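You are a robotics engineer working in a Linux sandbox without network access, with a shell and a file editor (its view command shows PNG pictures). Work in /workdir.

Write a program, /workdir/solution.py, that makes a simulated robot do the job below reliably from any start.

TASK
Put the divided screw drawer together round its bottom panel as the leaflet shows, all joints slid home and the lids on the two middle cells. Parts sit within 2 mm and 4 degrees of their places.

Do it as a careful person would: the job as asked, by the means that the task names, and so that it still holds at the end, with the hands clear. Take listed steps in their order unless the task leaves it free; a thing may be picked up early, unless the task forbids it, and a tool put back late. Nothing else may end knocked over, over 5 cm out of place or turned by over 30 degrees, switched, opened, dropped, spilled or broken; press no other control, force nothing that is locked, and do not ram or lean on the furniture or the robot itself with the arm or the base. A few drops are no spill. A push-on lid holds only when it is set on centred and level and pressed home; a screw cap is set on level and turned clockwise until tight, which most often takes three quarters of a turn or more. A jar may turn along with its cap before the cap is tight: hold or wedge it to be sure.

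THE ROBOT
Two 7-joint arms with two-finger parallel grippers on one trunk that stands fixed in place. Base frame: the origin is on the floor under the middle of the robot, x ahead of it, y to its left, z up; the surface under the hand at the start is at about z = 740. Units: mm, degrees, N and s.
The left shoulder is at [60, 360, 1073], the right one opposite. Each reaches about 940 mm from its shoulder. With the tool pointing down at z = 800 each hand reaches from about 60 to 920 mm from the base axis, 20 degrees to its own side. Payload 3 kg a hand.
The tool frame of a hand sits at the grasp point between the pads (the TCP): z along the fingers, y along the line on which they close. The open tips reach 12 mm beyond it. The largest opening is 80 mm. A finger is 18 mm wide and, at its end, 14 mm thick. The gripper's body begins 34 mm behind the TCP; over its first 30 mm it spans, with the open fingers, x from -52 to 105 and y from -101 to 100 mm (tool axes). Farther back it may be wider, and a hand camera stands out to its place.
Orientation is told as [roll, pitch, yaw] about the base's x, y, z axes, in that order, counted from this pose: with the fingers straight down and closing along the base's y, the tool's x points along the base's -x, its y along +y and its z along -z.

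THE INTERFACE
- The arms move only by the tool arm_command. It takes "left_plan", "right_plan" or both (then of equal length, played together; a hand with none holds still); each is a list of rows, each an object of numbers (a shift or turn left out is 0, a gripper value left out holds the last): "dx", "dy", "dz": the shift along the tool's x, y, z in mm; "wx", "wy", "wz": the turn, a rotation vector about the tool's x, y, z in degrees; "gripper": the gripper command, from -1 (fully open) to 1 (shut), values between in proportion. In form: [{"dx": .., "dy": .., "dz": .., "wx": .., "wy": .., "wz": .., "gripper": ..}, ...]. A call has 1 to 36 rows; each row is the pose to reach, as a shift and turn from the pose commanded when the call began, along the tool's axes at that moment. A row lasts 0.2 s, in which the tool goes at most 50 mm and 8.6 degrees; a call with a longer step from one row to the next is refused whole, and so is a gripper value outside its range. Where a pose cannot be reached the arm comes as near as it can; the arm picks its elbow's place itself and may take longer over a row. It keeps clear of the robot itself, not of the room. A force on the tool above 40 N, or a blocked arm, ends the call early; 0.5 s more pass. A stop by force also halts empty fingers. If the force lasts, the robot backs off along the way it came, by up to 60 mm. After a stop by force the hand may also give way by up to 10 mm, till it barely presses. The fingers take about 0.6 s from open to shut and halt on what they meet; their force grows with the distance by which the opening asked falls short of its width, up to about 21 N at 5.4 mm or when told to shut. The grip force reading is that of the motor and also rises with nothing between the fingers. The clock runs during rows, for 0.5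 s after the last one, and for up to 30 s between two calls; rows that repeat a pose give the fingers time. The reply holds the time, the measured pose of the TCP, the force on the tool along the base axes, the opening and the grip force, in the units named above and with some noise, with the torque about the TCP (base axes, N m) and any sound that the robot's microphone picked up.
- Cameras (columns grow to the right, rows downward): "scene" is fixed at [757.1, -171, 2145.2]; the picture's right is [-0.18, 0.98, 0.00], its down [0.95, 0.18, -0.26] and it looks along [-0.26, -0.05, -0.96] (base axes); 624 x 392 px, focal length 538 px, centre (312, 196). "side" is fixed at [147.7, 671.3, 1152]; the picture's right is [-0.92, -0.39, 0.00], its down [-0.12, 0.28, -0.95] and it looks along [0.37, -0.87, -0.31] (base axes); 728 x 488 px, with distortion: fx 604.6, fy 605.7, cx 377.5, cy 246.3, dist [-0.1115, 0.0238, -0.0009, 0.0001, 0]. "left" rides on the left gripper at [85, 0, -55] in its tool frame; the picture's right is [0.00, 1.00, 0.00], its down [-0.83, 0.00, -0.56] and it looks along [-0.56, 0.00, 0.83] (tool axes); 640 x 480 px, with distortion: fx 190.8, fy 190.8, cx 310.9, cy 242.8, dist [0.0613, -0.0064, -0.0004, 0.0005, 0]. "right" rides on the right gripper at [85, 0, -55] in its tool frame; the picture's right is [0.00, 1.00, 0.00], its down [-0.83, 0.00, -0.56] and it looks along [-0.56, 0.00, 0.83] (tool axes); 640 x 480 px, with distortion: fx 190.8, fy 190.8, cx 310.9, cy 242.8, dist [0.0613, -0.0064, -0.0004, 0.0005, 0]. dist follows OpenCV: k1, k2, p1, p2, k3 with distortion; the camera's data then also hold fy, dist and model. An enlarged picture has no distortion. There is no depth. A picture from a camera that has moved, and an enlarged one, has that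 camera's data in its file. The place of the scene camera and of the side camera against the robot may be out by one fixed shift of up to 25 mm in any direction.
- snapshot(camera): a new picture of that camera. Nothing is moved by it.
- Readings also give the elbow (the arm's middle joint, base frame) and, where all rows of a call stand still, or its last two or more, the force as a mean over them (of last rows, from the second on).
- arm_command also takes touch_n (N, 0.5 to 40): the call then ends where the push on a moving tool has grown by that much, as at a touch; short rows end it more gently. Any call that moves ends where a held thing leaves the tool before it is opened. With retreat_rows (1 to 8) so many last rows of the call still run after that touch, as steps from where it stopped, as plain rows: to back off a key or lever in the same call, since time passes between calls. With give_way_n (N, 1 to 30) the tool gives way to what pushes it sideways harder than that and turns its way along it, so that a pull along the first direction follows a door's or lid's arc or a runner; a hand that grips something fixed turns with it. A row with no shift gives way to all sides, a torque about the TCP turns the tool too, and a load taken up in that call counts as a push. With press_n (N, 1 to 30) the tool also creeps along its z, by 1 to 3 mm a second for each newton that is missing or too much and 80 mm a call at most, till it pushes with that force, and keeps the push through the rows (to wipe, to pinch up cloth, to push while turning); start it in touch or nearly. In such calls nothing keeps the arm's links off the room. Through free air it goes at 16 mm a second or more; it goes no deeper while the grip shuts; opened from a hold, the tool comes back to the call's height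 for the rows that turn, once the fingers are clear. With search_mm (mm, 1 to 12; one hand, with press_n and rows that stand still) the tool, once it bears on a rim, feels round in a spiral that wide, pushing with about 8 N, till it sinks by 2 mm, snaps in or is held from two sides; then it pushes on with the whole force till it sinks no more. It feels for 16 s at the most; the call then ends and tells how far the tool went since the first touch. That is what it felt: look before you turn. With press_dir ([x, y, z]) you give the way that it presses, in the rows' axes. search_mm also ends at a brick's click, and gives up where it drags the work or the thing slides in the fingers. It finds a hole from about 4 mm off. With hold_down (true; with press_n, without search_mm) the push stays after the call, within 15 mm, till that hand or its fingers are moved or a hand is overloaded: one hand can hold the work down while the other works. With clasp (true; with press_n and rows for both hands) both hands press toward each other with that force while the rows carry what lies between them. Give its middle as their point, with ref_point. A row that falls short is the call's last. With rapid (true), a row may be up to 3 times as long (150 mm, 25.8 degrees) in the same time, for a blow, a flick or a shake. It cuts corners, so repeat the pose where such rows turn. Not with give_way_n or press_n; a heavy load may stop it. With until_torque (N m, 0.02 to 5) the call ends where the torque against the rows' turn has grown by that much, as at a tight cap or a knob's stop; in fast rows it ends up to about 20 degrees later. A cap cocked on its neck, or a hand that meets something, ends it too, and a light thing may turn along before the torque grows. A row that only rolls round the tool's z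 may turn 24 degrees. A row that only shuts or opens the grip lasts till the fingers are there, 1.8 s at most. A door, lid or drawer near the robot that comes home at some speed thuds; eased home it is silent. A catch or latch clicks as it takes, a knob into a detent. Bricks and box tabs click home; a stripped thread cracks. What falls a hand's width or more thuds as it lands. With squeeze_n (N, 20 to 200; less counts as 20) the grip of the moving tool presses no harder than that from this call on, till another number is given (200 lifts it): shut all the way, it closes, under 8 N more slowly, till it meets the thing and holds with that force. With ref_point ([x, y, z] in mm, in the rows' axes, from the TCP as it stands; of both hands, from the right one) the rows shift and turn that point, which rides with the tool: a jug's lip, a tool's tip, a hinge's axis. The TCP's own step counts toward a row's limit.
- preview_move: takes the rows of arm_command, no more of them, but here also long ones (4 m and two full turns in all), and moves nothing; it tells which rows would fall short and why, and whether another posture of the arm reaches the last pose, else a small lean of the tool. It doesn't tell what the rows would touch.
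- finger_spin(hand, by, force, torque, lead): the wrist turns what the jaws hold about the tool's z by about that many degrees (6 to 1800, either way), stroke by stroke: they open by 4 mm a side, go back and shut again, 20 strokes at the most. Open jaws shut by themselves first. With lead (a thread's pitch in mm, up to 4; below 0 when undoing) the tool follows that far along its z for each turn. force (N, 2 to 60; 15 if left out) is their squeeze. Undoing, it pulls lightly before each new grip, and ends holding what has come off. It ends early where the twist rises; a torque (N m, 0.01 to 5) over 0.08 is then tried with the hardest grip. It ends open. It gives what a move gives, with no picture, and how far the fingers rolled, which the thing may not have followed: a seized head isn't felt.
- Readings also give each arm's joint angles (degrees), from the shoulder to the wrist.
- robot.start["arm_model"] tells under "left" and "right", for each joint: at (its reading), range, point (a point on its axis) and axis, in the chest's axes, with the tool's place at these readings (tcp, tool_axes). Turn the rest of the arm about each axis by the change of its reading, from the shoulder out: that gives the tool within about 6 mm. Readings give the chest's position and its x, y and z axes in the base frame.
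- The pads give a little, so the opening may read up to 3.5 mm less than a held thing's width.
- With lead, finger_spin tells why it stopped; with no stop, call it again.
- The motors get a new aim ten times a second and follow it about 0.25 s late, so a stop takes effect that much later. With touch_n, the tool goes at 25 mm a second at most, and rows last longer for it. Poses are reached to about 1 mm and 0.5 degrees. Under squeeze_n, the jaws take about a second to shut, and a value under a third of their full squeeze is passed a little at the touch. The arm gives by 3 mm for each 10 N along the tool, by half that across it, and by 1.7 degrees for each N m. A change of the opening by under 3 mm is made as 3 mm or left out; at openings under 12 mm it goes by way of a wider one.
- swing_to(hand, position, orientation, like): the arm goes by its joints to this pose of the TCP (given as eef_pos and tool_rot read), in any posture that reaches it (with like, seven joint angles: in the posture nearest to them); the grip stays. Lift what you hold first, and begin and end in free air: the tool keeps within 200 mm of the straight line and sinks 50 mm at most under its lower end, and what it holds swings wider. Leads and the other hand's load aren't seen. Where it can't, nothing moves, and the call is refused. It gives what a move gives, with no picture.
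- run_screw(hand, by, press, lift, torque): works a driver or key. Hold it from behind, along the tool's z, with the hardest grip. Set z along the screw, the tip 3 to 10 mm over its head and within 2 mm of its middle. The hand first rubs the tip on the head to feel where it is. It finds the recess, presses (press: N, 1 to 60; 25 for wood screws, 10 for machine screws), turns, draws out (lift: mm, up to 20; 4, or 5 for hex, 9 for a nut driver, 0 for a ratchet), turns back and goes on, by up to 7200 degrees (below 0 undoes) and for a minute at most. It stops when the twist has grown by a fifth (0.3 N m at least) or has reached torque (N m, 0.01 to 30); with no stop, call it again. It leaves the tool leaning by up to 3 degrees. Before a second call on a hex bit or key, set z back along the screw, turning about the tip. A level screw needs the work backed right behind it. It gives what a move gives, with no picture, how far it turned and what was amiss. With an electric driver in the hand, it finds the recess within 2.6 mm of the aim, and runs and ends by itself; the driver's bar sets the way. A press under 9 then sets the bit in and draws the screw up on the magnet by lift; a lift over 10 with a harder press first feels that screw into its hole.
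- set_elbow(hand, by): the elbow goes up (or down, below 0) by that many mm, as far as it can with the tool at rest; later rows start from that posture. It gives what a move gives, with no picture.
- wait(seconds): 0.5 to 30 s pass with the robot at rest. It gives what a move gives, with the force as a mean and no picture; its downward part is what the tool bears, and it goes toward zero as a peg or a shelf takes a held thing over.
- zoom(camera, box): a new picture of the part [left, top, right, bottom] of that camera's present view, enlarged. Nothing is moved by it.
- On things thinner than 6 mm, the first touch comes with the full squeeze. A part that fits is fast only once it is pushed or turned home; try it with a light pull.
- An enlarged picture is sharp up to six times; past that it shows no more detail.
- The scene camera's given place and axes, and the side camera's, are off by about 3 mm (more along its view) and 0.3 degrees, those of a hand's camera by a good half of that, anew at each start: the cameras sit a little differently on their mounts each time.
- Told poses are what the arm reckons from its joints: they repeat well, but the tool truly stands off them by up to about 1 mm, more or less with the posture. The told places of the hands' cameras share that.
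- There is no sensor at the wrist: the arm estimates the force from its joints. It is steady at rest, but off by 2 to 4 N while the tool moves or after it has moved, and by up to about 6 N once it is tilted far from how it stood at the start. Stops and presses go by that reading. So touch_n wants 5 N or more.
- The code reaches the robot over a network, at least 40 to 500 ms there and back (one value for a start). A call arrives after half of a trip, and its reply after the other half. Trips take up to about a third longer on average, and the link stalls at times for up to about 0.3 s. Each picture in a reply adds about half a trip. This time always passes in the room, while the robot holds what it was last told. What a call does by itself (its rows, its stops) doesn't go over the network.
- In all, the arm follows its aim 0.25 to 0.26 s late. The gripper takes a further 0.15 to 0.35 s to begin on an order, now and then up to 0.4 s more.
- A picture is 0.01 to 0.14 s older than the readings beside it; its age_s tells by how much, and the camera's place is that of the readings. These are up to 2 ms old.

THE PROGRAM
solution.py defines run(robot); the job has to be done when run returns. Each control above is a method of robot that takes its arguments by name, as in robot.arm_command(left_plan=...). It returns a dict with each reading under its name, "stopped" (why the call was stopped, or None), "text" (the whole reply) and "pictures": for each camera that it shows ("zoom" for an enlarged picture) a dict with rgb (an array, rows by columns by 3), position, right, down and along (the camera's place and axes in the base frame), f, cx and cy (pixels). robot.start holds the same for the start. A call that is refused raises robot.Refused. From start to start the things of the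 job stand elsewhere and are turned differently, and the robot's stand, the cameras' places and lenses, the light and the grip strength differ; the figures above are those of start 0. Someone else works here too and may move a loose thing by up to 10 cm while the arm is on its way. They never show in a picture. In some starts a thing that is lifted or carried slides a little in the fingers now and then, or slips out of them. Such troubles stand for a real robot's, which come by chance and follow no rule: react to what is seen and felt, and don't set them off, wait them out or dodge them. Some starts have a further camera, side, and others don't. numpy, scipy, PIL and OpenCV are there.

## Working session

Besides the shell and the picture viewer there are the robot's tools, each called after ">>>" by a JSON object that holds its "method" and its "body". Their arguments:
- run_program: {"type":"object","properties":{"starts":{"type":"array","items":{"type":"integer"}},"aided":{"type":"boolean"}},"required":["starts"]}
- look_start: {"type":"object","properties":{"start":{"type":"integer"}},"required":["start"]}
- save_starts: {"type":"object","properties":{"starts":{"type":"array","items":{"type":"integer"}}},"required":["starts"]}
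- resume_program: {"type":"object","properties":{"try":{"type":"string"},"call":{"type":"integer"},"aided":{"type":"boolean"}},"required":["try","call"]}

Start 0 reads:
clock: 0.0
left_eef_pos: [514.7, 224.3, 1017.5]
left_tool_rot: [0.0, 0.0, -0.1]
left_contact_force: [0.0, 0.0, 0.0]
left_ft_torque: [0.0, 0.0, 0.0]
left_finger_gap: 80.2
left_grasp_force: 0.1
left_joint angles: [11.5, -8.7, 5.1, 136.9, 0.9, 51.7, 15.9]
left_elbow: [91.0, 346.1, 1398.0]
right_eef_pos: [592.3, -269.3, 1000.6]
right_tool_rot: [0.0, 0.0, 0.0]
right_contact_force: [0.0, 0.0, 0.0]
right_ft_torque: [0.0, 0.0, 0.0]
right_finger_gap: 80.2
right_grasp_force: 0.1
right_joint angles: [5.7, 3.4, 4.0, 125.4, -0.3, 51.2, 9.9]
right_elbow: [160.0, -343.9, 1384.0]
chest position: [0.0, -0.1, 1073.0]
chest axes: [[1.0, 0.0, 0.0], [0.0, 1.0, 0.0], [0.0, 0.0, 1.0]]
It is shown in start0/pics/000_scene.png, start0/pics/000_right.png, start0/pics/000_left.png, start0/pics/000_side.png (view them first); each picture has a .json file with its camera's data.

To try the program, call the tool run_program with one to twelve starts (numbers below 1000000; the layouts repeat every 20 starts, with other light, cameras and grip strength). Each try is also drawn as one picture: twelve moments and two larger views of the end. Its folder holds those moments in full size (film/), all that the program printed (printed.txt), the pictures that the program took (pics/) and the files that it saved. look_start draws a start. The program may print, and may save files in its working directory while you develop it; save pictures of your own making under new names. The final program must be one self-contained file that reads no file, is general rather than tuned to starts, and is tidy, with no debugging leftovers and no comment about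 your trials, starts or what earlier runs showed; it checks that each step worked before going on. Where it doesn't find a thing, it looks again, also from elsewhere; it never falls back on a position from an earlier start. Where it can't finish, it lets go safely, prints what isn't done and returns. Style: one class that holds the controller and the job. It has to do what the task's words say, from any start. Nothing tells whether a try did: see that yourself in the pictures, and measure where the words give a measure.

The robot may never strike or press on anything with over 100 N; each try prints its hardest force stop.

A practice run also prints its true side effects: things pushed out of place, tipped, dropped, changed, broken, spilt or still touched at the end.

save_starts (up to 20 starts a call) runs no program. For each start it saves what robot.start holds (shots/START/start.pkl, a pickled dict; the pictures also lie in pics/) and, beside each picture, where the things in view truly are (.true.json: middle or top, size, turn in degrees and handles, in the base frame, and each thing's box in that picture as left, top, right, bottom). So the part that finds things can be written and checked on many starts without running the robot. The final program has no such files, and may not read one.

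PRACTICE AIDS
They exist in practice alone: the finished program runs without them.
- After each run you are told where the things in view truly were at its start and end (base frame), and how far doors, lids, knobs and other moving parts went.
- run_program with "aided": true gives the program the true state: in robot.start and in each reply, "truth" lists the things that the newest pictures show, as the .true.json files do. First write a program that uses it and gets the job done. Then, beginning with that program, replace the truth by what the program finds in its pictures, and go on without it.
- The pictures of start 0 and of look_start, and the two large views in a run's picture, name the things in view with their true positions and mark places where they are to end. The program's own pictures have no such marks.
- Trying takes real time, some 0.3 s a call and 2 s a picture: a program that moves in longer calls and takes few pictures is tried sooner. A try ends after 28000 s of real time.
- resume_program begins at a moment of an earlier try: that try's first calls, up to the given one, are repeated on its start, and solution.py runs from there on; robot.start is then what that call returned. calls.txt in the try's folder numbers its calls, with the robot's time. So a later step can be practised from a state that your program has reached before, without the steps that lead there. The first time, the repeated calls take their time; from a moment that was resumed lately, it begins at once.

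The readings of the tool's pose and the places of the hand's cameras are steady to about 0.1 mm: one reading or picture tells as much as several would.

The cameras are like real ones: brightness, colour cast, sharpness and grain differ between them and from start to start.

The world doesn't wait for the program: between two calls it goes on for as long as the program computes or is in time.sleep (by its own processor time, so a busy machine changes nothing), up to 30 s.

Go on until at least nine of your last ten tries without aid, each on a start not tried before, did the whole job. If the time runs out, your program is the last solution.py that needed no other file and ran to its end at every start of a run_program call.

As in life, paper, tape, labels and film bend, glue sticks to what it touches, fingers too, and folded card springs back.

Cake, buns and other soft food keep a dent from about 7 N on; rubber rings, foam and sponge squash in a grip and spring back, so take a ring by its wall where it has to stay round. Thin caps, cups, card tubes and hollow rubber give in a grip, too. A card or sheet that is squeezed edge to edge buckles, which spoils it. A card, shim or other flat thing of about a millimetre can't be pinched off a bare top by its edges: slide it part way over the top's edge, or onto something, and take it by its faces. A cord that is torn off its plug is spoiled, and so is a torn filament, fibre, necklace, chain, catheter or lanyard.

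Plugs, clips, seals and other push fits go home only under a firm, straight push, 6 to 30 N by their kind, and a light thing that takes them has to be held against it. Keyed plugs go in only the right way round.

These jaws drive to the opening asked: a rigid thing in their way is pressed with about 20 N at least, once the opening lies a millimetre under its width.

```bash
cd /workdir; ls -laR . | head -60; nproc; free -g; python3 -c "import numpy, scipy, cv2, PIL; print(numpy.__version__, scipy.__version__, cv2.__version__, PIL.__version__)"; python3 --version
```

```text
.:
total 16
drwxr-xr-x  4 agent agent 4096 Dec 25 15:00 .
drwxr-xr-x 22 root  root  4096 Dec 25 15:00 ..
drwxr-xr-x  2 agent agent 4096 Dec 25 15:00 pics
drwxr-xr-x  3 agent agent 4096 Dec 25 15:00 start0

./pics:
total 8
drwxr-xr-x 2 agent agent 4096 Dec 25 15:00 .
drwxr-xr-x 4 agent agent 4096 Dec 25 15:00 ..

./start0:
total 12
drwxr-xr-x 3 agent agent 4096 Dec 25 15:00 .
drwxr-xr-x 4 agent agent 4096 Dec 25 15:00 ..
drwxr-xr-x 2 agent agent 4096 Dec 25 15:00 pics

./start0/pics:
total 1704
drwxr-xr-x 2 agent agent   4096 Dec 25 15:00 .
drwxr-xr-x 3 agent agent   4096 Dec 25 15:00 ..
-rw-r--r-- 1 agent agent    273 Jan  1  1970 000_left.json
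-rw-r--r-- 1 agent agent 452956 Jan  1  1970 000_left.png
-rw-r--r-- 1 agent agent    274 Jan  1  1970 000_right.json
-rw-r--r-- 1 agent agent 363225 Jan  1  1970 000_right.png
-rw-r--r-- 1 agent agent    196 Jan  1  1970 000_scene.json
-rw-r--r-- 1 agent agent 402471 Jan  1  1970 000_scene.png
-rw-r--r-- 1 agent agent    275 Jan  1  1970 000_side.json
-rw-r--r-- 1 agent agent 493273 Jan  1  1970 000_side.png
2
               total        used        free      shared  buff/cache   available
Mem:               3           0           3           0           0           3
Swap:              0           0           0
2.3.5 1.16.1 4.12.0 12.3.0
Python 3.13.15
```

View /workdir/start0/pics/000_scene.png

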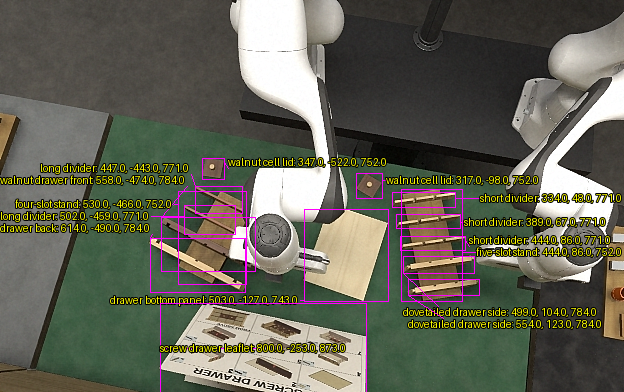

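View /workdir/start0/pics/000_right.png

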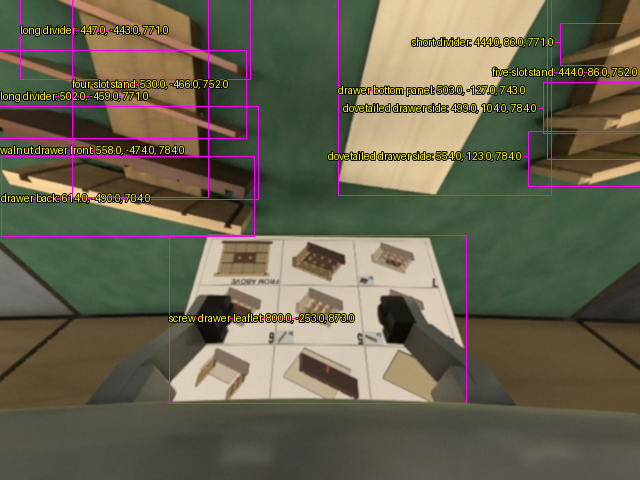

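View /workdir/start0/pics/000_left.png

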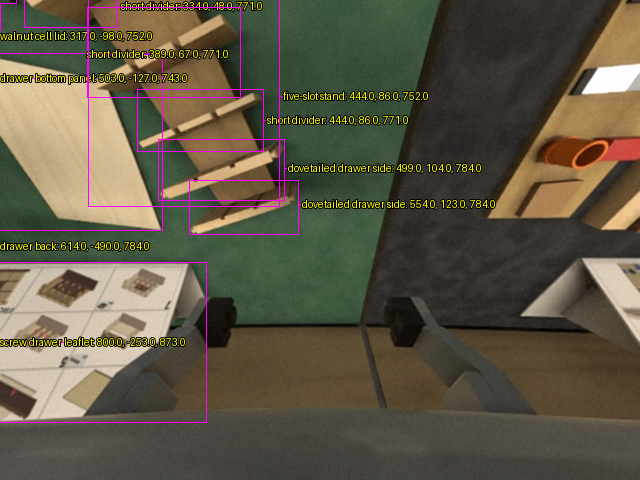

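View /workdir/start0/pics/000_side.png

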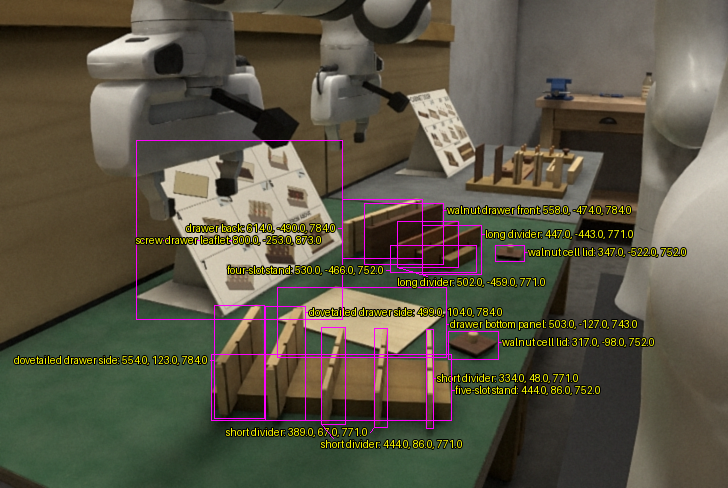

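>>> {"method": "save_starts", "body": {"starts": [0,1,2,3,4,5,6,7,8,9,10,11,12,13,14,15,16,17,18,19]}}

```text
shots/0: start.pkl, pics/000_scene.true.json, pics/000_right.true.json, pics/000_left.true.json, pics/000_side.true.json
shots/1: start.pkl, pics/000_scene.true.json, pics/000_right.true.json, pics/000_left.true.json, pics/000_side.true.json
shots/2: start.pkl, pics/000_scene.true.json, pics/000_right.true.json, pics/000_left.true.json, pics/000_side.true.json
shots/3: start.pkl, pics/000_scene.true.json, pics/000_right.true.json, pics/000_left.true.json, pics/000_side.true.json
shots/4: start.pkl, pics/000_scene.true.json, pics/000_right.true.json, pics/000_left.true.json, pics/000_side.true.json
shots/5: start.pkl, pics/000_scene.true.json, pics/000_right.true.json, pics/000_left.true.json, pics/000_side.true.json
shots/6: start.pkl, pics/000_scene.true.json, pics/000_right.true.json, pics/000_left.true.json, pics/000_side.true.json
shots/7: start.pkl, pics/000_scene.true.json, pics/000_right.true.json, pics/000_left.true.json, pics/000_side.true.json
shots/8: start.pkl, pics/000_scene.true.json, pics/000_right.true.json, pics/000_left.true.json, pics/000_side.true.json
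shots/9: start.pkl, pics/000_scene.true.json, pics/000_right.true.json, pics/000_left.true.json, pics/000_side.true.json
shots/10: start.pkl, pics/000_scene.true.json, pics/000_right.true.json, pics/000_left.true.json, pics/000_side.true.json
shots/11: start.pkl, pics/000_scene.true.json, pics/000_right.true.json, pics/000_left.true.json, pics/000_side.true.json
shots/12: start.pkl, pics/000_scene.true.json, pics/000_right.true.json, pics/000_left.true.json, pics/000_side.true.json
shots/13: start.pkl, pics/000_scene.true.json, pics/000_right.true.json, pics/000_left.true.json, pics/000_side.true.json
shots/14: start.pkl, pics/000_scene.true.json, pics/000_right.true.json, pics/000_left.true.json, pics/000_side.true.json
shots/15: start.pkl, pics/000_scene.true.json, pics/000_right.true.json, pics/000_left.true.json, pics/000_side.true.json
shots/16: start.pkl, pics/000_scene.true.json, pics/000_right.true.json, pics/000_left.true.json, pics/000_side.true.json
shots/17: start.pkl, pics/000_scene.true.json, pics/000_right.true.json, pics/000_left.true.json, pics/000_side.true.json
shots/18: start.pkl, pics/000_scene.true.json, pics/000_right.true.json, pics/000_left.true.json, pics/000_side.true.json
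shots/19: start.pkl, pics/000_scene.true.json, pics/000_right.true.json, pics/000_left.true.json, pics/000_side.true.json
```

```bash
cd /workdir; cat start0/pics/*.json; ls -R shots | head -40
```

```text
{"position": [429.7, 223.8, 1073.0], "right": [0.002, 1.0, -0.0017], "down": [0.8269, -0.0007, 0.5624], "along": [0.5624, -0.0025, -0.8269], "f": 190.8, "cx": 310.9, "cy": 242.8, "fy": 190.8, "dist": [0.0613, -0.0064, -0.0004, 0.0005, 0], "model": "radial", "age_s": 0.029}{"position": [507.3, -270.5, 1056.5], "right": [0.0006, 1.0, -0.0023], "down": [0.8265, 0.0008, 0.5628], "along": [0.5628, -0.0023, -0.8265], "f": 190.8, "cx": 310.9, "cy": 242.8, "fy": 190.8, "dist": [0.0613, -0.0064, -0.0004, 0.0005, 0], "model": "radial", "age_s": 0.035}{"position": [757.1, -171.0, 2145.2], "right": [-0.1846, 0.9828, 0.0], "down": [0.9484, 0.1782, -0.2622], "along": [-0.2577, -0.0484, -0.965], "f": 538.5, "cx": 312.0, "cy": 196.0, "age_s": 0.023}{"position": [147.7, 671.3, 1152.0], "right": [-0.9195, -0.3931, 0.0], "down": [-0.1216, 0.2843, -0.951], "along": [0.3739, -0.8744, -0.3092], "f": 604.6, "cx": 377.5, "cy": 246.3, "fy": 605.7, "dist": [-0.1115, 0.0238, -0.0009, 0.0001, 0], "model": "radial", "age_s": 0.043}shots:
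0
1
10
11
12
13
14
15
16
17
18
19
2
3
4
5
6
7
8
9

shots/0:
pics
start.pkl

shots/0/pics:
000_left.json
000_left.png
000_left.true.json
000_right.json
000_right.png
000_right.true.json
000_scene.json
000_scene.png
000_scene.true.json
000_side.json
000_side.png
000_side.true.json
```

```bash
cd /workdir; cat shots/0/pics/000_scene.true.json; echo; python3 -c "
import pickle
d=pickle.load(open('shots/0/start.pkl','rb'))
for k,v in d.items():
    if k=='pictures':
        for c,p in v.items(): print(c,{a:(b if a!='rgb' else b.shape) for a,b in p.items()})
    else: print(k,':',v)
"
```

```text
{"time_s": 0.0, "things": [{"name": "drawer bottom panel", "centre": [503.0, -127.0, 743.0], "size": [215.0, 162.0, 6.0], "yaw": 172.0, "tilt": 0, "foot_top_z": [740.0, 746.0], "box": [304, 209, 388, 301]}, {"name": "walnut drawer front", "centre": [558.0, -474.0, 784.0], "size": [254.0, 16.0, 72.0], "yaw": -106.0, "tilt": 0, "foot_top_z": [748.0, 820.0], "box": [161, 217, 255, 271]}, {"name": "drawer back", "centre": [614.0, -490.0, 784.0], "size": [254.0, 16.0, 72.0], "yaw": 74.0, "tilt": 0, "foot_top_z": [748.0, 820.0], "box": [150, 238, 245, 292]}, {"name": "dovetailed drawer side", "centre": [499.0, 104.0, 784.0], "size": [166.0, 12.0, 72.0], "yaw": 109.0, "tilt": 0, "foot_top_z": [748.0, 820.0], "box": [403, 256, 474, 273]}, {"name": "long divider", "centre": [447.0, -443.0, 771.0], "size": [212.0, 6.0, 46.0], "yaw": -106.0, "tilt": 0, "foot_top_z": [748.0, 794.0], "box": [195, 186, 242, 213]}, {"name": "walnut cell lid", "centre": [317.0, -98.0, 752.0], "size": [52.0, 52.0, 25.0], "yaw": 159.0, "tilt": 0, "foot_top_z": [740.0, 765.0], "box": [356, 173, 382, 198]}, {"name": "dovetailed drawer side", "centre": [554.0, 123.0, 784.0], "size": [166.0, 12.0, 72.0], "yaw": 109.0, "tilt":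 0, "foot_top_z": [748.0, 820.0], "box": [408, 279, 479, 295]}, {"name": "long divider", "centre": [502.0, -459.0, 771.0], "size": [212.0, 6.0, 46.0], "yaw": -106.0, "tilt": 0, "foot_top_z": [748.0, 794.0], "box": [184, 205, 235, 234]}, {"name": "walnut cell lid", "centre": [347.0, -522.0, 752.0], "size": [52.0, 52.0, 25.0], "yaw": 3.0, "tilt": 0, "foot_top_z": [740.0, 765.0], "box": [202, 158, 224, 179]}, {"name": "short divider", "centre": [334.0, 48.0, 771.0], "size": [159.0, 6.0, 46.0], "yaw": -71.0, "tilt": 0, "foot_top_z": [748.0, 794.0], "box": [392, 192, 455, 207]}, {"name": "short divider", "centre": [389.0, 67.0, 771.0], "size": [159.0, 6.0, 46.0], "yaw": -71.0, "tilt": 0, "foot_top_z": [748.0, 794.0], "box": [396, 214, 460, 228]}, {"name": "short divider", "centre": [444.0, 86.0, 771.0], "size": [159.0, 6.0, 46.0], "yaw": -71.0, "tilt": 0, "foot_top_z": [748.0, 794.0], "box": [400, 236, 465, 250]}, {"name": "screw drawer leaflet", "centre": [800.0, -253.0, 873.0], "size": [420.0, 193.0, 265.0], "yaw": -91.0, "tilt": 0, "foot_top_z": [740.0, 1005.0], "box": [160, 303, 366, 392]}, {"name": "five-slot stand", "centre": [444.0, 86.0, 752.0], "size": [100.0, 282.0, 24.0], "yaw": -71.0, "tilt": 0, "foot_top_z": [740.0, 764.0], "box": [401, 189, 462, 301]}, {"name": "four-slot stand", "centre": [530.0, -466.0, 752.0], "size": [100.0, 224.0, 24.0], "yaw": -106.0, "tilt": 0, "foot_top_z": [740.0, 764.0], "box": [178, 191, 246, 284]}]}
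stopped : None
text : clock: 0.0
left_eef_pos: [514.7, 224.3, 1017.5]
left_tool_rot: [0.0, 0.0, -0.1]
left_contact_force: [0.0, 0.0, 0.0]
left_ft_torque: [0.0, 0.0, 0.0]
left_finger_gap: 80.2
left_grasp_force: 0.1
left_joint angles: [11.5, -8.7, 5.1, 136.9, 0.9, 51.7, 15.9]
left_elbow: [91.0, 346.1, 1398.0]
right_eef_pos: [592.3, -269.3, 1000.6]
right_tool_rot: [0.0, 0.0, 0.0]
right_contact_force: [0.0, 0.0, 0.0]
right_ft_torque: [0.0, 0.0, 0.0]
right_finger_gap: 80.2
right_grasp_force: 0.1
right_joint angles: [5.7, 3.4, 4.0, 125.4, -0.3, 51.2, 9.9]
right_elbow: [160.0, -343.9, 1384.0]
chest position: [0.0, -0.1, 1073.0]
chest axes: [[1.0, 0.0, 0.0], [0.0, 1.0, 0.0], [0.0, 0.0, 1.0]]
clock : 0.0
left_eef_pos : [514.7, 224.3, 1017.5]
left_tool_rot : [0.0, 0.0, -0.1]
left_contact_force : [0.0, 0.0, 0.0]
left_ft_torque : [0.0, 0.0, 0.0]
left_finger_gap : 80.2
left_grasp_force : 0.1
left_joint angles : [11.5, -8.7, 5.1, 136.9, 0.9, 51.7, 15.9]
left_elbow : [91.0, 346.1, 1398.0]
right_eef_pos : [592.3, -269.3, 1000.6]
right_tool_rot : [0.0, 0.0, 0.0]
right_contact_force : [0.0, 0.0, 0.0]
right_ft_torque : [0.0, 0.0, 0.0]
right_finger_gap : 80.2
right_grasp_force : 0.1
right_joint angles : [5.7, 3.4, 4.0, 125.4, -0.3, 51.2, 9.9]
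right_elbow : [160.0, -343.9, 1384.0]
chest position : [0.0, -0.1, 1073.0]
chest axes : [[1.0, 0.0, 0.0], [0.0, 1.0, 0.0], [0.0, 0.0, 1.0]]
scene {'position': array([ 757.1, -171. , 2145.2]), 'right': array([-0.1846,  0.9828,  0.    ]), 'down': array([ 0.9484,  0.1782, -0.2622]), 'along': array([-0.2577, -0.0484, -0.965 ]), 'f': 538.5, 'cx': 312.0, 'cy': 196.0, 'age_s': 0.023, 'rgb': (392, 624, 3)}
right {'position': array([ 507.3, -270.5, 1056.5]), 'right': array([ 6.0e-04,  1.0e+00, -2.3e-03]), 'down': array([8.265e-01, 8.000e-04, 5.628e-01]), 'along': array([ 0.5628, -0.0023, -0.8265]), 'f': 190.8, 'cx': 310.9, 'cy': 242.8, 'fy': 190.8, 'dist': array([ 0.0613, -0.0064, -0.0004,  0.0005,  0.    ]), 'model': 'radial', 'age_s': 0.035, 'rgb': (480, 640, 3)}
left {'position': array([ 429.7,  223.8, 1073. ]), 'right': array([ 0.002 ,  1.    , -0.0017]), 'down': array([ 8.269e-01, -7.000e-04,  5.624e-01]), 'along': array([ 0.5624, -0.0025, -0.8269]), 'f': 190.8, 'cx': 310.9, 'cy': 242.8, 'fy': 190.8, 'dist': array([ 0.0613, -0.0064, -0.0004,  0.0005,  0.    ]), 'model': 'radial', 'age_s': 0.029, 'rgb': (480, 640, 3)}
side {'position': array([ 147.7,  671.3, 1152. ]), 'right': array([-0.9195, -0.3931,  0.    ]), 'down': array([-0.1216,  0.2843, -0.951 ]), 'along': array([ 0.3739, -0.8744, -0.3092]), 'f': 604.6, 'cx': 377.5, 'cy': 246.3, 'fy': 605.7, 'dist': array([-1.115e-01,  2.380e-02, -9.000e-04,  1.000e-04,  0.000e+00]), 'model': 'radial', 'age_s': 0.043, 'rgb': (488, 728, 3)}
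arm_model : {'left': {'at': [11.46, -8.68, 5.1, 136.95, 0.95, 51.71, 15.85], 'range': [[-164.0, 164.0], [-99.0, 99.0], [-164.0, 164.0], [6.0, 174.0], [-164.0, 164.0], [-33.0, 179.0], [-209.0, 119.0]], 'point': [[60.0, 360.0, 0.0], [60.0, 360.0, 0.0], [13.3, 369.5, 312.4], [91.4, 346.1, 324.8], [430.0, 248.2, 151.5], [430.0, 248.2, 151.5], [514.7, 224.2, 44.5]], 'axis': [[0.0, 0.0, -1.0], [0.1987, 0.9801, 0.0], [0.1478, -0.03, -0.9886], [0.2841, 0.9587, 0.0134], [-0.7547, 0.215, 0.6198], [0.2742, 0.9617, 0.0004], [0.0002, -0.0005, 1.0]], 'slides': [False, False, False, False, False, False, False], 'tcp': [514.6, 224.2, -55.5], 'tool_axes': [[-1.0, 0.0011, 0.0002], [0.0011, 1.0, 0.0005], [-0.0002, 0.0005, -1.0]]}, 'right': {'at': [5.69, 3.39, 4.01, 125.39, -0.33, 51.21, 9.89], 'range': [[-164.0, 164.0], [-99.0, 99.0], [-164.0, 164.0], [6.0, 174.0], [-164.0, 164.0], [-33.0, 179.0], [-209.0, 119.0]], 'point': [[60.0, -360.0, 0.0], [60.0, -360.0, 0.0], [78.6, -358.2, 315.4], [159.8, -344.3, 310.6], [505.7, -284.5, 134.4], [505.7, -284.5, 134.4], [592.4, -269.4, 27.5]], 'axis': [[0.0, 0.0, 1.0], [-0.0991, 0.9951, 0.0], [0.0588, 0.0059, 0.9983], [-0.1683, 0.9857, 0.0041], [0.7681, 0.1338, -0.6262], [-0.1718, 0.9851, -0.0003], [0.0004, -0.0002, -1.0]], 'slides': [False, False, False, False, False, False, False], 'tcp': [592.4, -269.4, -72.5], 'tool_axes': [[-1.0, -0.0001, -0.0004], [-0.0001, 1.0, -0.0002], [0.0004, -0.0002, -1.0]]}}
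```

```bash
cd /workdir; python3 -c "
import json,glob,pickle
for s in range(20):
    T={}
    for f in glob.glob(f'shots/{s}/pics/*.true.json'):
        for t in json.load(open(f))['things']:
            T[(t['name'],tuple(t['centre']))]=t
    d=pickle.load(open(f'shots/{s}/start.pkl','rb'))
    print('==',s,list(d['pictures']),d['left_eef_pos'],d['right_eef_pos'],d['chest position'],d['pictures']['scene']['position'], d['pictures']['scene']['f'],d['pictures']['left']['f'])
    for k in sorted(T):
        t=T[k]; print('   ',t['name'],t['centre'],t['size'],t['yaw'],t['tilt'])
" > truth_all.txt; head -130 truth_all.txt; grep == truth_all.txt
```

```text
== 0 ['scene', 'right', 'left', 'side'] [514.7, 224.3, 1017.5] [592.3, -269.3, 1000.6] [0.0, -0.1, 1073.0] [ 757.1 -171.  2145.2] 538.5 190.8
    dovetailed drawer side [499.0, 104.0, 784.0] [166.0, 12.0, 72.0] 109.0 0
    dovetailed drawer side [554.0, 123.0, 784.0] [166.0, 12.0, 72.0] 109.0 0
    drawer back [614.0, -490.0, 784.0] [254.0, 16.0, 72.0] 74.0 0
    drawer bottom panel [503.0, -127.0, 743.0] [215.0, 162.0, 6.0] 172.0 0
    five-slot stand [444.0, 86.0, 752.0] [100.0, 282.0, 24.0] -71.0 0
    four-slot stand [530.0, -466.0, 752.0] [100.0, 224.0, 24.0] -106.0 0
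    long divider [447.0, -443.0, 771.0] [212.0, 6.0, 46.0] -106.0 0
    long divider [502.0, -459.0, 771.0] [212.0, 6.0, 46.0] -106.0 0
    screw drawer leaflet [800.0, -253.0, 873.0] [420.0, 193.0, 265.0] -91.0 0
    short divider [334.0, 48.0, 771.0] [159.0, 6.0, 46.0] -71.0 0
    short divider [389.0, 67.0, 771.0] [159.0, 6.0, 46.0] -71.0 0
    short divider [444.0, 86.0, 771.0] [159.0, 6.0, 46.0] -71.0 0
    walnut cell lid [317.0, -98.0, 752.0] [52.0, 52.0, 25.0] 159.0 0
    walnut cell lid [347.0, -522.0, 752.0] [52.0, 52.0, 25.0] 3.0 0
    walnut drawer front [558.0, -474.0, 784.0] [254.0, 16.0, 72.0] -106.0 0
== 1 ['scene', 'right', 'left', 'side'] [632.2, 288.8, 1028.9] [531.6, -324.2, 1021.6] [0.0, -0.0, 1073.0] [ 265.5   11.9 1862.5] 314.6 190.8
    backer insert [608.0, 605.0, 760.0] [56.0, 56.0, 12.0] -86.0 0
    dovetailed drawer side [528.0, 79.0, 784.0] [166.0, 12.0, 72.0] 89.0 0
    dovetailed drawer side [586.0, 79.0, 784.0] [166.0, 12.0, 72.0] 89.0 0
    drawer back [618.0, -608.0, 784.0] [254.0, 16.0, 72.0] 78.0 0
    drawer bottom panel [577.0, -205.0, 743.0] [215.0, 162.0, 6.0] 127.0 0
    five-slot stand [470.0, 80.0, 752.0] [100.0, 282.0, 24.0] -91.0 0
    four-slot stand [533.0, -590.0, 752.0] [100.0, 224.0, 24.0] -102.0 0
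    long divider [448.0, -572.0, 771.0] [212.0, 6.0, 46.0] -102.0 0
    long divider [504.0, -584.0, 771.0] [212.0, 6.0, 46.0] -102.0 0
    screw drawer leaflet [866.0, -161.0, 873.0] [420.0, 193.0, 265.0] -93.0 0
    short divider [354.0, 82.0, 771.0] [159.0, 6.0, 46.0] -91.0 0
    short divider [412.0, 81.0, 771.0] [159.0, 6.0, 46.0] -91.0 0
    short divider [470.0, 80.0, 771.0] [159.0, 6.0, 46.0] -91.0 0
    walnut cell lid [376.0, -195.0, 752.0] [52.0, 52.0, 25.0] 13.0 0
    walnut cell lid [456.0, -393.0, 752.0] [52.0, 52.0, 25.0] -35.0 0
    walnut drawer front [561.0, -596.0, 784.0] [254.0, 16.0, 72.0] -102.0 0
== 2 ['scene', 'right', 'left', 'side'] [598.4, 141.1, 975.9] [613.8, -259.0, 1008.4] [-0.0, 0.0, 1072.9] [ 187.4 -429.  2108.6] 496.5 190.8
    dovetailed drawer side [579.0, 124.0, 784.0] [166.0, 12.0, 72.0] 76.0 0
    dovetailed drawer side [635.0, 111.0, 784.0] [166.0, 12.0, 72.0] 76.0 0
    drawer back [547.0, -480.0, 784.0] [254.0, 16.0, 72.0] 93.0 0
    drawer bottom panel [545.0, -296.0, 743.0] [215.0, 162.0, 6.0] -161.0 0
    five-slot stand [523.0, 138.0, 752.0] [100.0, 282.0, 24.0] -104.0 0
    four-slot stand [460.0, -484.0, 752.0] [100.0, 224.0, 24.0] -87.0 0
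    long divider [373.0, -489.0, 771.0] [212.0, 6.0, 46.0] -87.0 0
    long divider [431.0, -486.0, 771.0] [212.0, 6.0, 46.0] -87.0 0
    screw drawer leaflet [812.0, -146.0, 873.0] [420.0, 193.0, 265.0] -93.0 0
    short divider [410.0, 165.0, 771.0] [159.0, 6.0, 46.0] -104.0 0
    short divider [466.0, 151.0, 771.0] [159.0, 6.0, 46.0] -104.0 0
    short divider [523.0, 138.0, 771.0] [159.0, 6.0, 46.0] -104.0 0
    walnut cell lid [291.0, -531.0, 752.0] [52.0, 52.0, 25.0] -124.0 0
    walnut cell lid [606.0, -124.0, 752.0] [52.0, 52.0, 25.0] -74.0 0
    walnut drawer front [489.0, -483.0, 784.0] [254.0, 16.0, 72.0] -87.0 0
== 3 ['scene', 'right', 'left', 'side'] [553.0, 241.0, 1005.9] [544.4, -244.0, 1020.7] [0.2, 0.0, 1072.9] [ 337.1 -468.1 2122.4] 538.5 190.8
    dovetailed drawer side [723.0, 101.0, 784.0] [166.0, 12.0, 72.0] 85.0 0
    dovetailed drawer side [781.0, 95.0, 784.0] [166.0, 12.0, 72.0] 85.0 0
    drawer back [789.0, -522.0, 784.0] [254.0, 16.0, 72.0] 94.0 0
    drawer bottom panel [765.0, -146.0, 743.0] [215.0, 162.0, 6.0] -172.0 0
    five-slot stand [665.0, 106.0, 752.0] [100.0, 282.0, 24.0] -95.0 0
    four-slot stand [702.0, -527.0, 752.0] [100.0, 224.0, 24.0] -86.0 0
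    long divider [615.0, -533.0, 771.0] [212.0, 6.0, 46.0] -86.0 0
    long divider [673.0, -529.0, 771.0] [212.0, 6.0, 46.0] -86.0 0
    short divider [550.0, 117.0, 771.0] [159.0, 6.0, 46.0] -95.0 0
    short divider [608.0, 111.0, 771.0] [159.0, 6.0, 46.0] -95.0 0
    short divider [665.0, 106.0, 771.0] [159.0, 6.0, 46.0] -95.0 0
    walnut cell lid [583.0, -129.0, 752.0] [52.0, 52.0, 25.0] 4.0 0
    walnut cell lid [639.0, -336.0, 752.0] [52.0, 52.0, 25.0] -123.0 0
    walnut drawer front [731.0, -525.0, 784.0] [254.0, 16.0, 72.0] -86.0 0
== 4 ['scene', 'right', 'left', 'side'] [528.4, 176.0, 1052.3] [607.6, -300.7, 1071.0] [0.1, -0.0, 1072.9] [ 655.   -91.9 2151.5] 538.5 190.8
    dovetailed drawer side [599.0, 91.0, 784.0] [166.0, 12.0, 72.0] 95.0 0
    dovetailed drawer side [657.0, 95.0, 784.0] [166.0, 12.0, 72.0] 95.0 0
    drawer back [585.0, -507.0, 784.0] [254.0, 16.0, 72.0] 121.0 0
    drawer bottom panel [501.0, -179.0, 743.0] [215.0, 162.0, 6.0] 12.0 0
    five-slot stand [541.0, 86.0, 752.0] [100.0, 282.0, 24.0] -85.0 0
    four-slot stand [511.0, -551.0, 752.0] [100.0, 224.0, 24.0] -59.0 0
    long divider [436.0, -596.0, 771.0] [212.0, 6.0, 46.0] -59.0 0
    long divider [486.0, -566.0, 771.0] [212.0, 6.0, 46.0] -59.0 0
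    screw drawer leaflet [814.0, -318.0, 873.0] [420.0, 193.0, 265.0] -86.0 0
    short divider [426.0, 77.0, 771.0] [159.0, 6.0, 46.0] -85.0 0
    short divider [484.0, 81.0, 771.0] [159.0, 6.0, 46.0] -85.0 0
    short divider [541.0, 86.0, 771.0] [159.0, 6.0, 46.0] -85.0 0
    walnut cell lid [291.0, -456.0, 752.0] [52.0, 52.0, 25.0] -119.0 0
    walnut cell lid [306.0, -291.0, 752.0] [52.0, 52.0, 25.0] -140.0 0
    walnut drawer front [536.0, -536.0, 784.0] [254.0, 16.0, 72.0] -59.0 0
== 5 ['scene', 'right', 'left', 'side'] [504.3, 212.6, 1051.9] [576.5, -270.8, 1015.5] [-0.1, -0.0, 1073.1] [ 145.1  -27.5 2170.3] 538.5 190.8
    dovetailed drawer side [541.0, 121.0, 784.0] [166.0, 12.0, 72.0] 98.0 0
    dovetailed drawer side [598.0, 129.0, 784.0] [166.0, 12.0, 72.0] 98.0 0
    drawer back [693.0, -529.0, 784.0] [254.0, 16.0, 72.0] 87.0 0
    drawer bottom panel [539.0, -165.0, 743.0] [215.0, 162.0, 6.0] -157.0 0
    five-slot stand [483.0, 113.0, 752.0] [100.0, 282.0, 24.0] -82.0 0
    four-slot stand [606.0, -524.0, 752.0] [100.0, 224.0, 24.0] -93.0 0
    long divider [519.0, -519.0, 771.0] [212.0, 6.0, 46.0] -93.0 0
    long divider [577.0, -522.0, 771.0] [212.0, 6.0, 46.0] -93.0 0
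    screw drawer leaflet [836.0, -121.0, 873.0] [420.0, 193.0, 265.0] -87.0 0
    short divider [369.0, 96.0, 771.0] [159.0, 6.0, 46.0] -82.0 0
    short divider [426.0, 104.0, 771.0] [159.0, 6.0, 46.0] -82.0 0
    short divider [483.0, 113.0, 771.0] [159.0, 6.0, 46.0] -82.0 0
    walnut cell lid [356.0, -355.0, 752.0] [52.0, 52.0, 25.0] 93.0 0
    walnut cell lid [359.0, -99.0, 752.0] [52.0, 52.0, 25.0] 13.0 0
    walnut drawer front [635.0, -526.0, 784.0] [254.0, 16.0, 72.0] -93.0 0
== 6 ['scene', 'right', 'left', 'side'] [458.1, 491.3, 977.8] [647.6, -0.3, 1007.3] [0.1, 0.1, 1072.9] [  96.3  203.2 1794. ] 538.5 190.8
    dovetailed drawer side [542.0, 283.0, 784.0] [166.0, 12.0, 72.0] 80.0 0
    dovetailed drawer side [599.0, 274.0, 784.0] [166.0, 12.0, 72.0] 80.0 0
    drawer back [616.0, -286.0, 784.0] [254.0, 16.0, 72.0] 81.0 0
    drawer bottom panel [489.0, 31.0, 743.0] [215.0, 162.0, 6.0] -37.0 0
    five-slot stand [485.0, 293.0, 752.0] [100.0, 282.0, 24.0] -100.0 0
    hold-down arm [342.0, 798.0, 768.0] [109.0, 24.0, 32.0] -90.0 0
    hold-down arm [414.0, 798.0, 768.0] [109.0, 24.0, 32.0] -90.0 0
    long divider [445.0, -258.0, 771.0] [212.0, 6.0, 46.0] -99.0 0
    long divider [502.0, -267.0, 771.0] [212.0, 6.0, 46.0] -99.0 0
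    screw drawer leaflet [791.0, 0.0, 873.0] [420.0, 193.0, 265.0] -87.0 0
    short divider [370.0, 313.0, 771.0] [159.0, 6.0, 46.0] -100.0 0
    short divider [428.0, 303.0, 771.0] [159.0, 6.0, 46.0] -100.0 0
    short divider [485.0, 293.0, 771.0] [159.0, 6.0, 46.0] -100.0 0
    walnut cell lid [298.0, 114.0, 752.0] [52.0, 52.0, 25.0] -84.0 0
    walnut cell lid [330.0, -183.0, 752.0] [52.0, 52.0, 25.0] -111.0 0
    walnut drawer front [559.0, -276.0, 784.0] [254.0, 16.0, 72.0] -99.0 0
== 7 ['scene', 'right', 'left', 'side'] [512.9, 355.2, 1053.4] [623.6, -122.4, 1054.4] [-0.1, 0.0, 1073.1] [ 457.2   21.5 2191.6] 465.8 190.8
    dovetailed drawer side [585.0, 229.0, 784.0] [166.0, 12.0, 72.0] 110.0 0
    dovetailed drawer side [640.0, 249.0, 784.0] [166.0, 12.0, 72.0] 110.0 0
    drawer back [634.0, -410.0, 784.0] [254.0, 16.0, 72.0] 70.0 0
    drawer bottom panel [527.0, -54.0, 743.0] [215.0, 162.0, 6.0] 97.0 0
    five-slot stand [531.0, 209.0, 752.0] [100.0, 282.0, 24.0] -70.0 0
    four-slot stand [552.0, -380.0, 752.0] [100.0, 224.0, 24.0] -110.0 0
    long divider [470.0, -351.0, 771.0] [212.0, 6.0, 46.0] -110.0 0
    long divider [525.0, -370.0, 771.0] [212.0, 6.0, 46.0] -110.0 0
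    screw drawer leaflet [865.0, -175.0, 873.0] [420.0, 193.0, 265.0] -91.0 0
    short divider [422.0, 169.0, 771.0] [159.0, 6.0, 46.0] -70.0 0
    short divider [476.0, 189.0, 771.0] [159.0, 6.0, 46.0] -70.0 0
    short divider [531.0, 209.0, 771.0] [159.0, 6.0, 46.0] -70.0 0
    walnut cell lid [340.0, -206.0, 752.0] [52.0, 52.0, 25.0] 11.0 0
    walnut cell lid [356.0, -90.0, 752.0] [52.0, 52.0, 25.0] -120.0 0
    walnut drawer front [579.0, -390.0, 784.0] [254.0, 16.0, 72.0] -110.0 0
== 8 ['scene', 'right', 'left', 'side'] [635.1, 265.1, 987.7] [540.9, -209.5, 1078.3] [0.1, -0.0, 1073.0] [ 118.5 -195.9 2098.9] 538.5 190.8
== 0 ['scene', 'right', 'left', 'side'] [514.7, 224.3, 1017.5] [592.3, -269.3, 1000.6] [0.0, -0.1, 1073.0] [ 757.1 -171.  2145.2] 538.5 190.8
== 1 ['scene', 'right', 'left', 'side'] [632.2, 288.8, 1028.9] [531.6, -324.2, 1021.6] [0.0, -0.0, 1073.0] [ 265.5   11.9 1862.5] 314.6 190.8
== 2 ['scene', 'right', 'left', 'side'] [598.4, 141.1, 975.9] [613.8, -259.0, 1008.4] [-0.0, 0.0, 1072.9] [ 187.4 -429.  2108.6] 496.5 190.8
== 3 ['scene', 'right', 'left', 'side'] [553.0, 241.0, 1005.9] [544.4, -244.0, 1020.7] [0.2, 0.0, 1072.9] [ 337.1 -468.1 2122.4] 538.5 190.8
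== 4 ['scene', 'right', 'left', 'side'] [528.4, 176.0, 1052.3] [607.6, -300.7, 1071.0] [0.1, -0.0, 1072.9] [ 655.   -91.9 2151.5] 538.5 190.8
== 5 ['scene', 'right', 'left', 'side'] [504.3, 212.6, 1051.9] [576.5, -270.8, 1015.5] [-0.1, -0.0, 1073.1] [ 145.1  -27.5 2170.3] 538.5 190.8
== 6 ['scene', 'right', 'left', 'side'] [458.1, 491.3, 977.8] [647.6, -0.3, 1007.3] [0.1, 0.1, 1072.9] [  96.3  203.2 1794. ] 538.5 190.8
== 7 ['scene', 'right', 'left', 'side'] [512.9, 355.2, 1053.4] [623.6, -122.4, 1054.4] [-0.1, 0.0, 1073.1] [ 457.2   21.5 2191.6] 465.8 190.8
== 8 ['scene', 'right', 'left', 'side'] [635.1, 265.1, 987.7] [540.9, -209.5, 1078.3] [0.1, -0.0, 1073.0] [ 118.5 -195.9 2098.9] 538.5 190.8
== 9 ['scene', 'right', 'left', 'side'] [614.3, 260.2, 976.2] [621.4, -165.3, 1014.1] [-0.0, -0.2, 1072.9] [ 652.9  -29.5 2108.9] 538.5 190.8
== 10 ['scene', 'right', 'left', 'side'] [577.2, 297.6, 989.9] [639.3, -193.2, 1064.9] [-0.2, 0.1, 1072.8] [ 649.6 -158.3 2117. ] 464.4 190.8
== 11 ['scene', 'right', 'left', 'side'] [495.6, 348.1, 1024.5] [481.5, -59.1, 1041.0] [0.0, -0.0, 1072.9] [ 477.2 -281.  2244.8] 454.4 190.8
== 12 ['scene', 'right', 'left', 'side'] [554.7, 249.1, 1031.0] [512.6, -206.0, 1027.2] [0.1, 0.1, 1073.0] [ 266.    20.6 1748.4] 367.0 190.8
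== 13 ['scene', 'right', 'left', 'side'] [549.4, 233.0, 1002.7] [564.1, -280.1, 1037.2] [0.1, 0.0, 1073.1] [ 228.3   38.8 1775.6] 359.1 190.8
== 14 ['scene', 'right', 'left', 'side'] [480.4, 187.0, 1076.5] [466.1, -246.6, 1004.3] [-0.0, -0.1, 1073.2] [ 271.9 -223.2 1756.7] 507.7 190.8
== 15 ['scene', 'right', 'left', 'side'] [489.0, 183.1, 1035.3] [522.7, -271.0, 981.6] [0.1, 0.1, 1073.0] [ 297.5   15.2 1836.9] 332.6 190.8
== 16 ['scene', 'right', 'left', 'side'] [644.8, 208.6, 1053.3] [567.1, -267.6, 1005.3] [0.1, -0.2, 1073.0] [ 442.2  -94.6 1840.5] 319.6 190.8
== 17 ['scene', 'right', 'left', 'side'] [515.5, 183.8, 1048.4] [524.9, -266.7, 976.9] [0.1, 0.0, 1073.2] [  83.7 -468.7 2142.4] 538.5 190.8
== 18 ['scene', 'right', 'left', 'side'] [590.3, 304.4, 1015.3] [495.7, -242.6, 1014.5] [-0.1, 0.1, 1073.1] [ 547.7 -108.4 2238.3] 486.8 190.8
== 19 ['scene', 'right', 'left', 'side'] [494.8, 355.7, 994.3] [597.4, -140.1, 1003.6] [-0.0, -0.0, 1073.0] [ 324.4  -15.3 1830.1] 417.0 190.8
```

```bash
cd /workdir; python3 -c "
from PIL import Image
W=Image.new('RGB',(624*3,392*4))
for s in range(12):
    W.paste(Image.open(f'shots/{s}/pics/000_scene.png'),((s%3)*624,(s//3)*392))
W.save('pics/m1.png')
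W=Image.new('RGB',(624*3,392*3))
for s in range(12,20):
    W.paste(Image.open(f'shots/{s}/pics/000_scene.png'),(((s-12)%3)*624,((s-12)//3)*392))
W.save('pics/m2.png')
"
```

```text
(no output)
```

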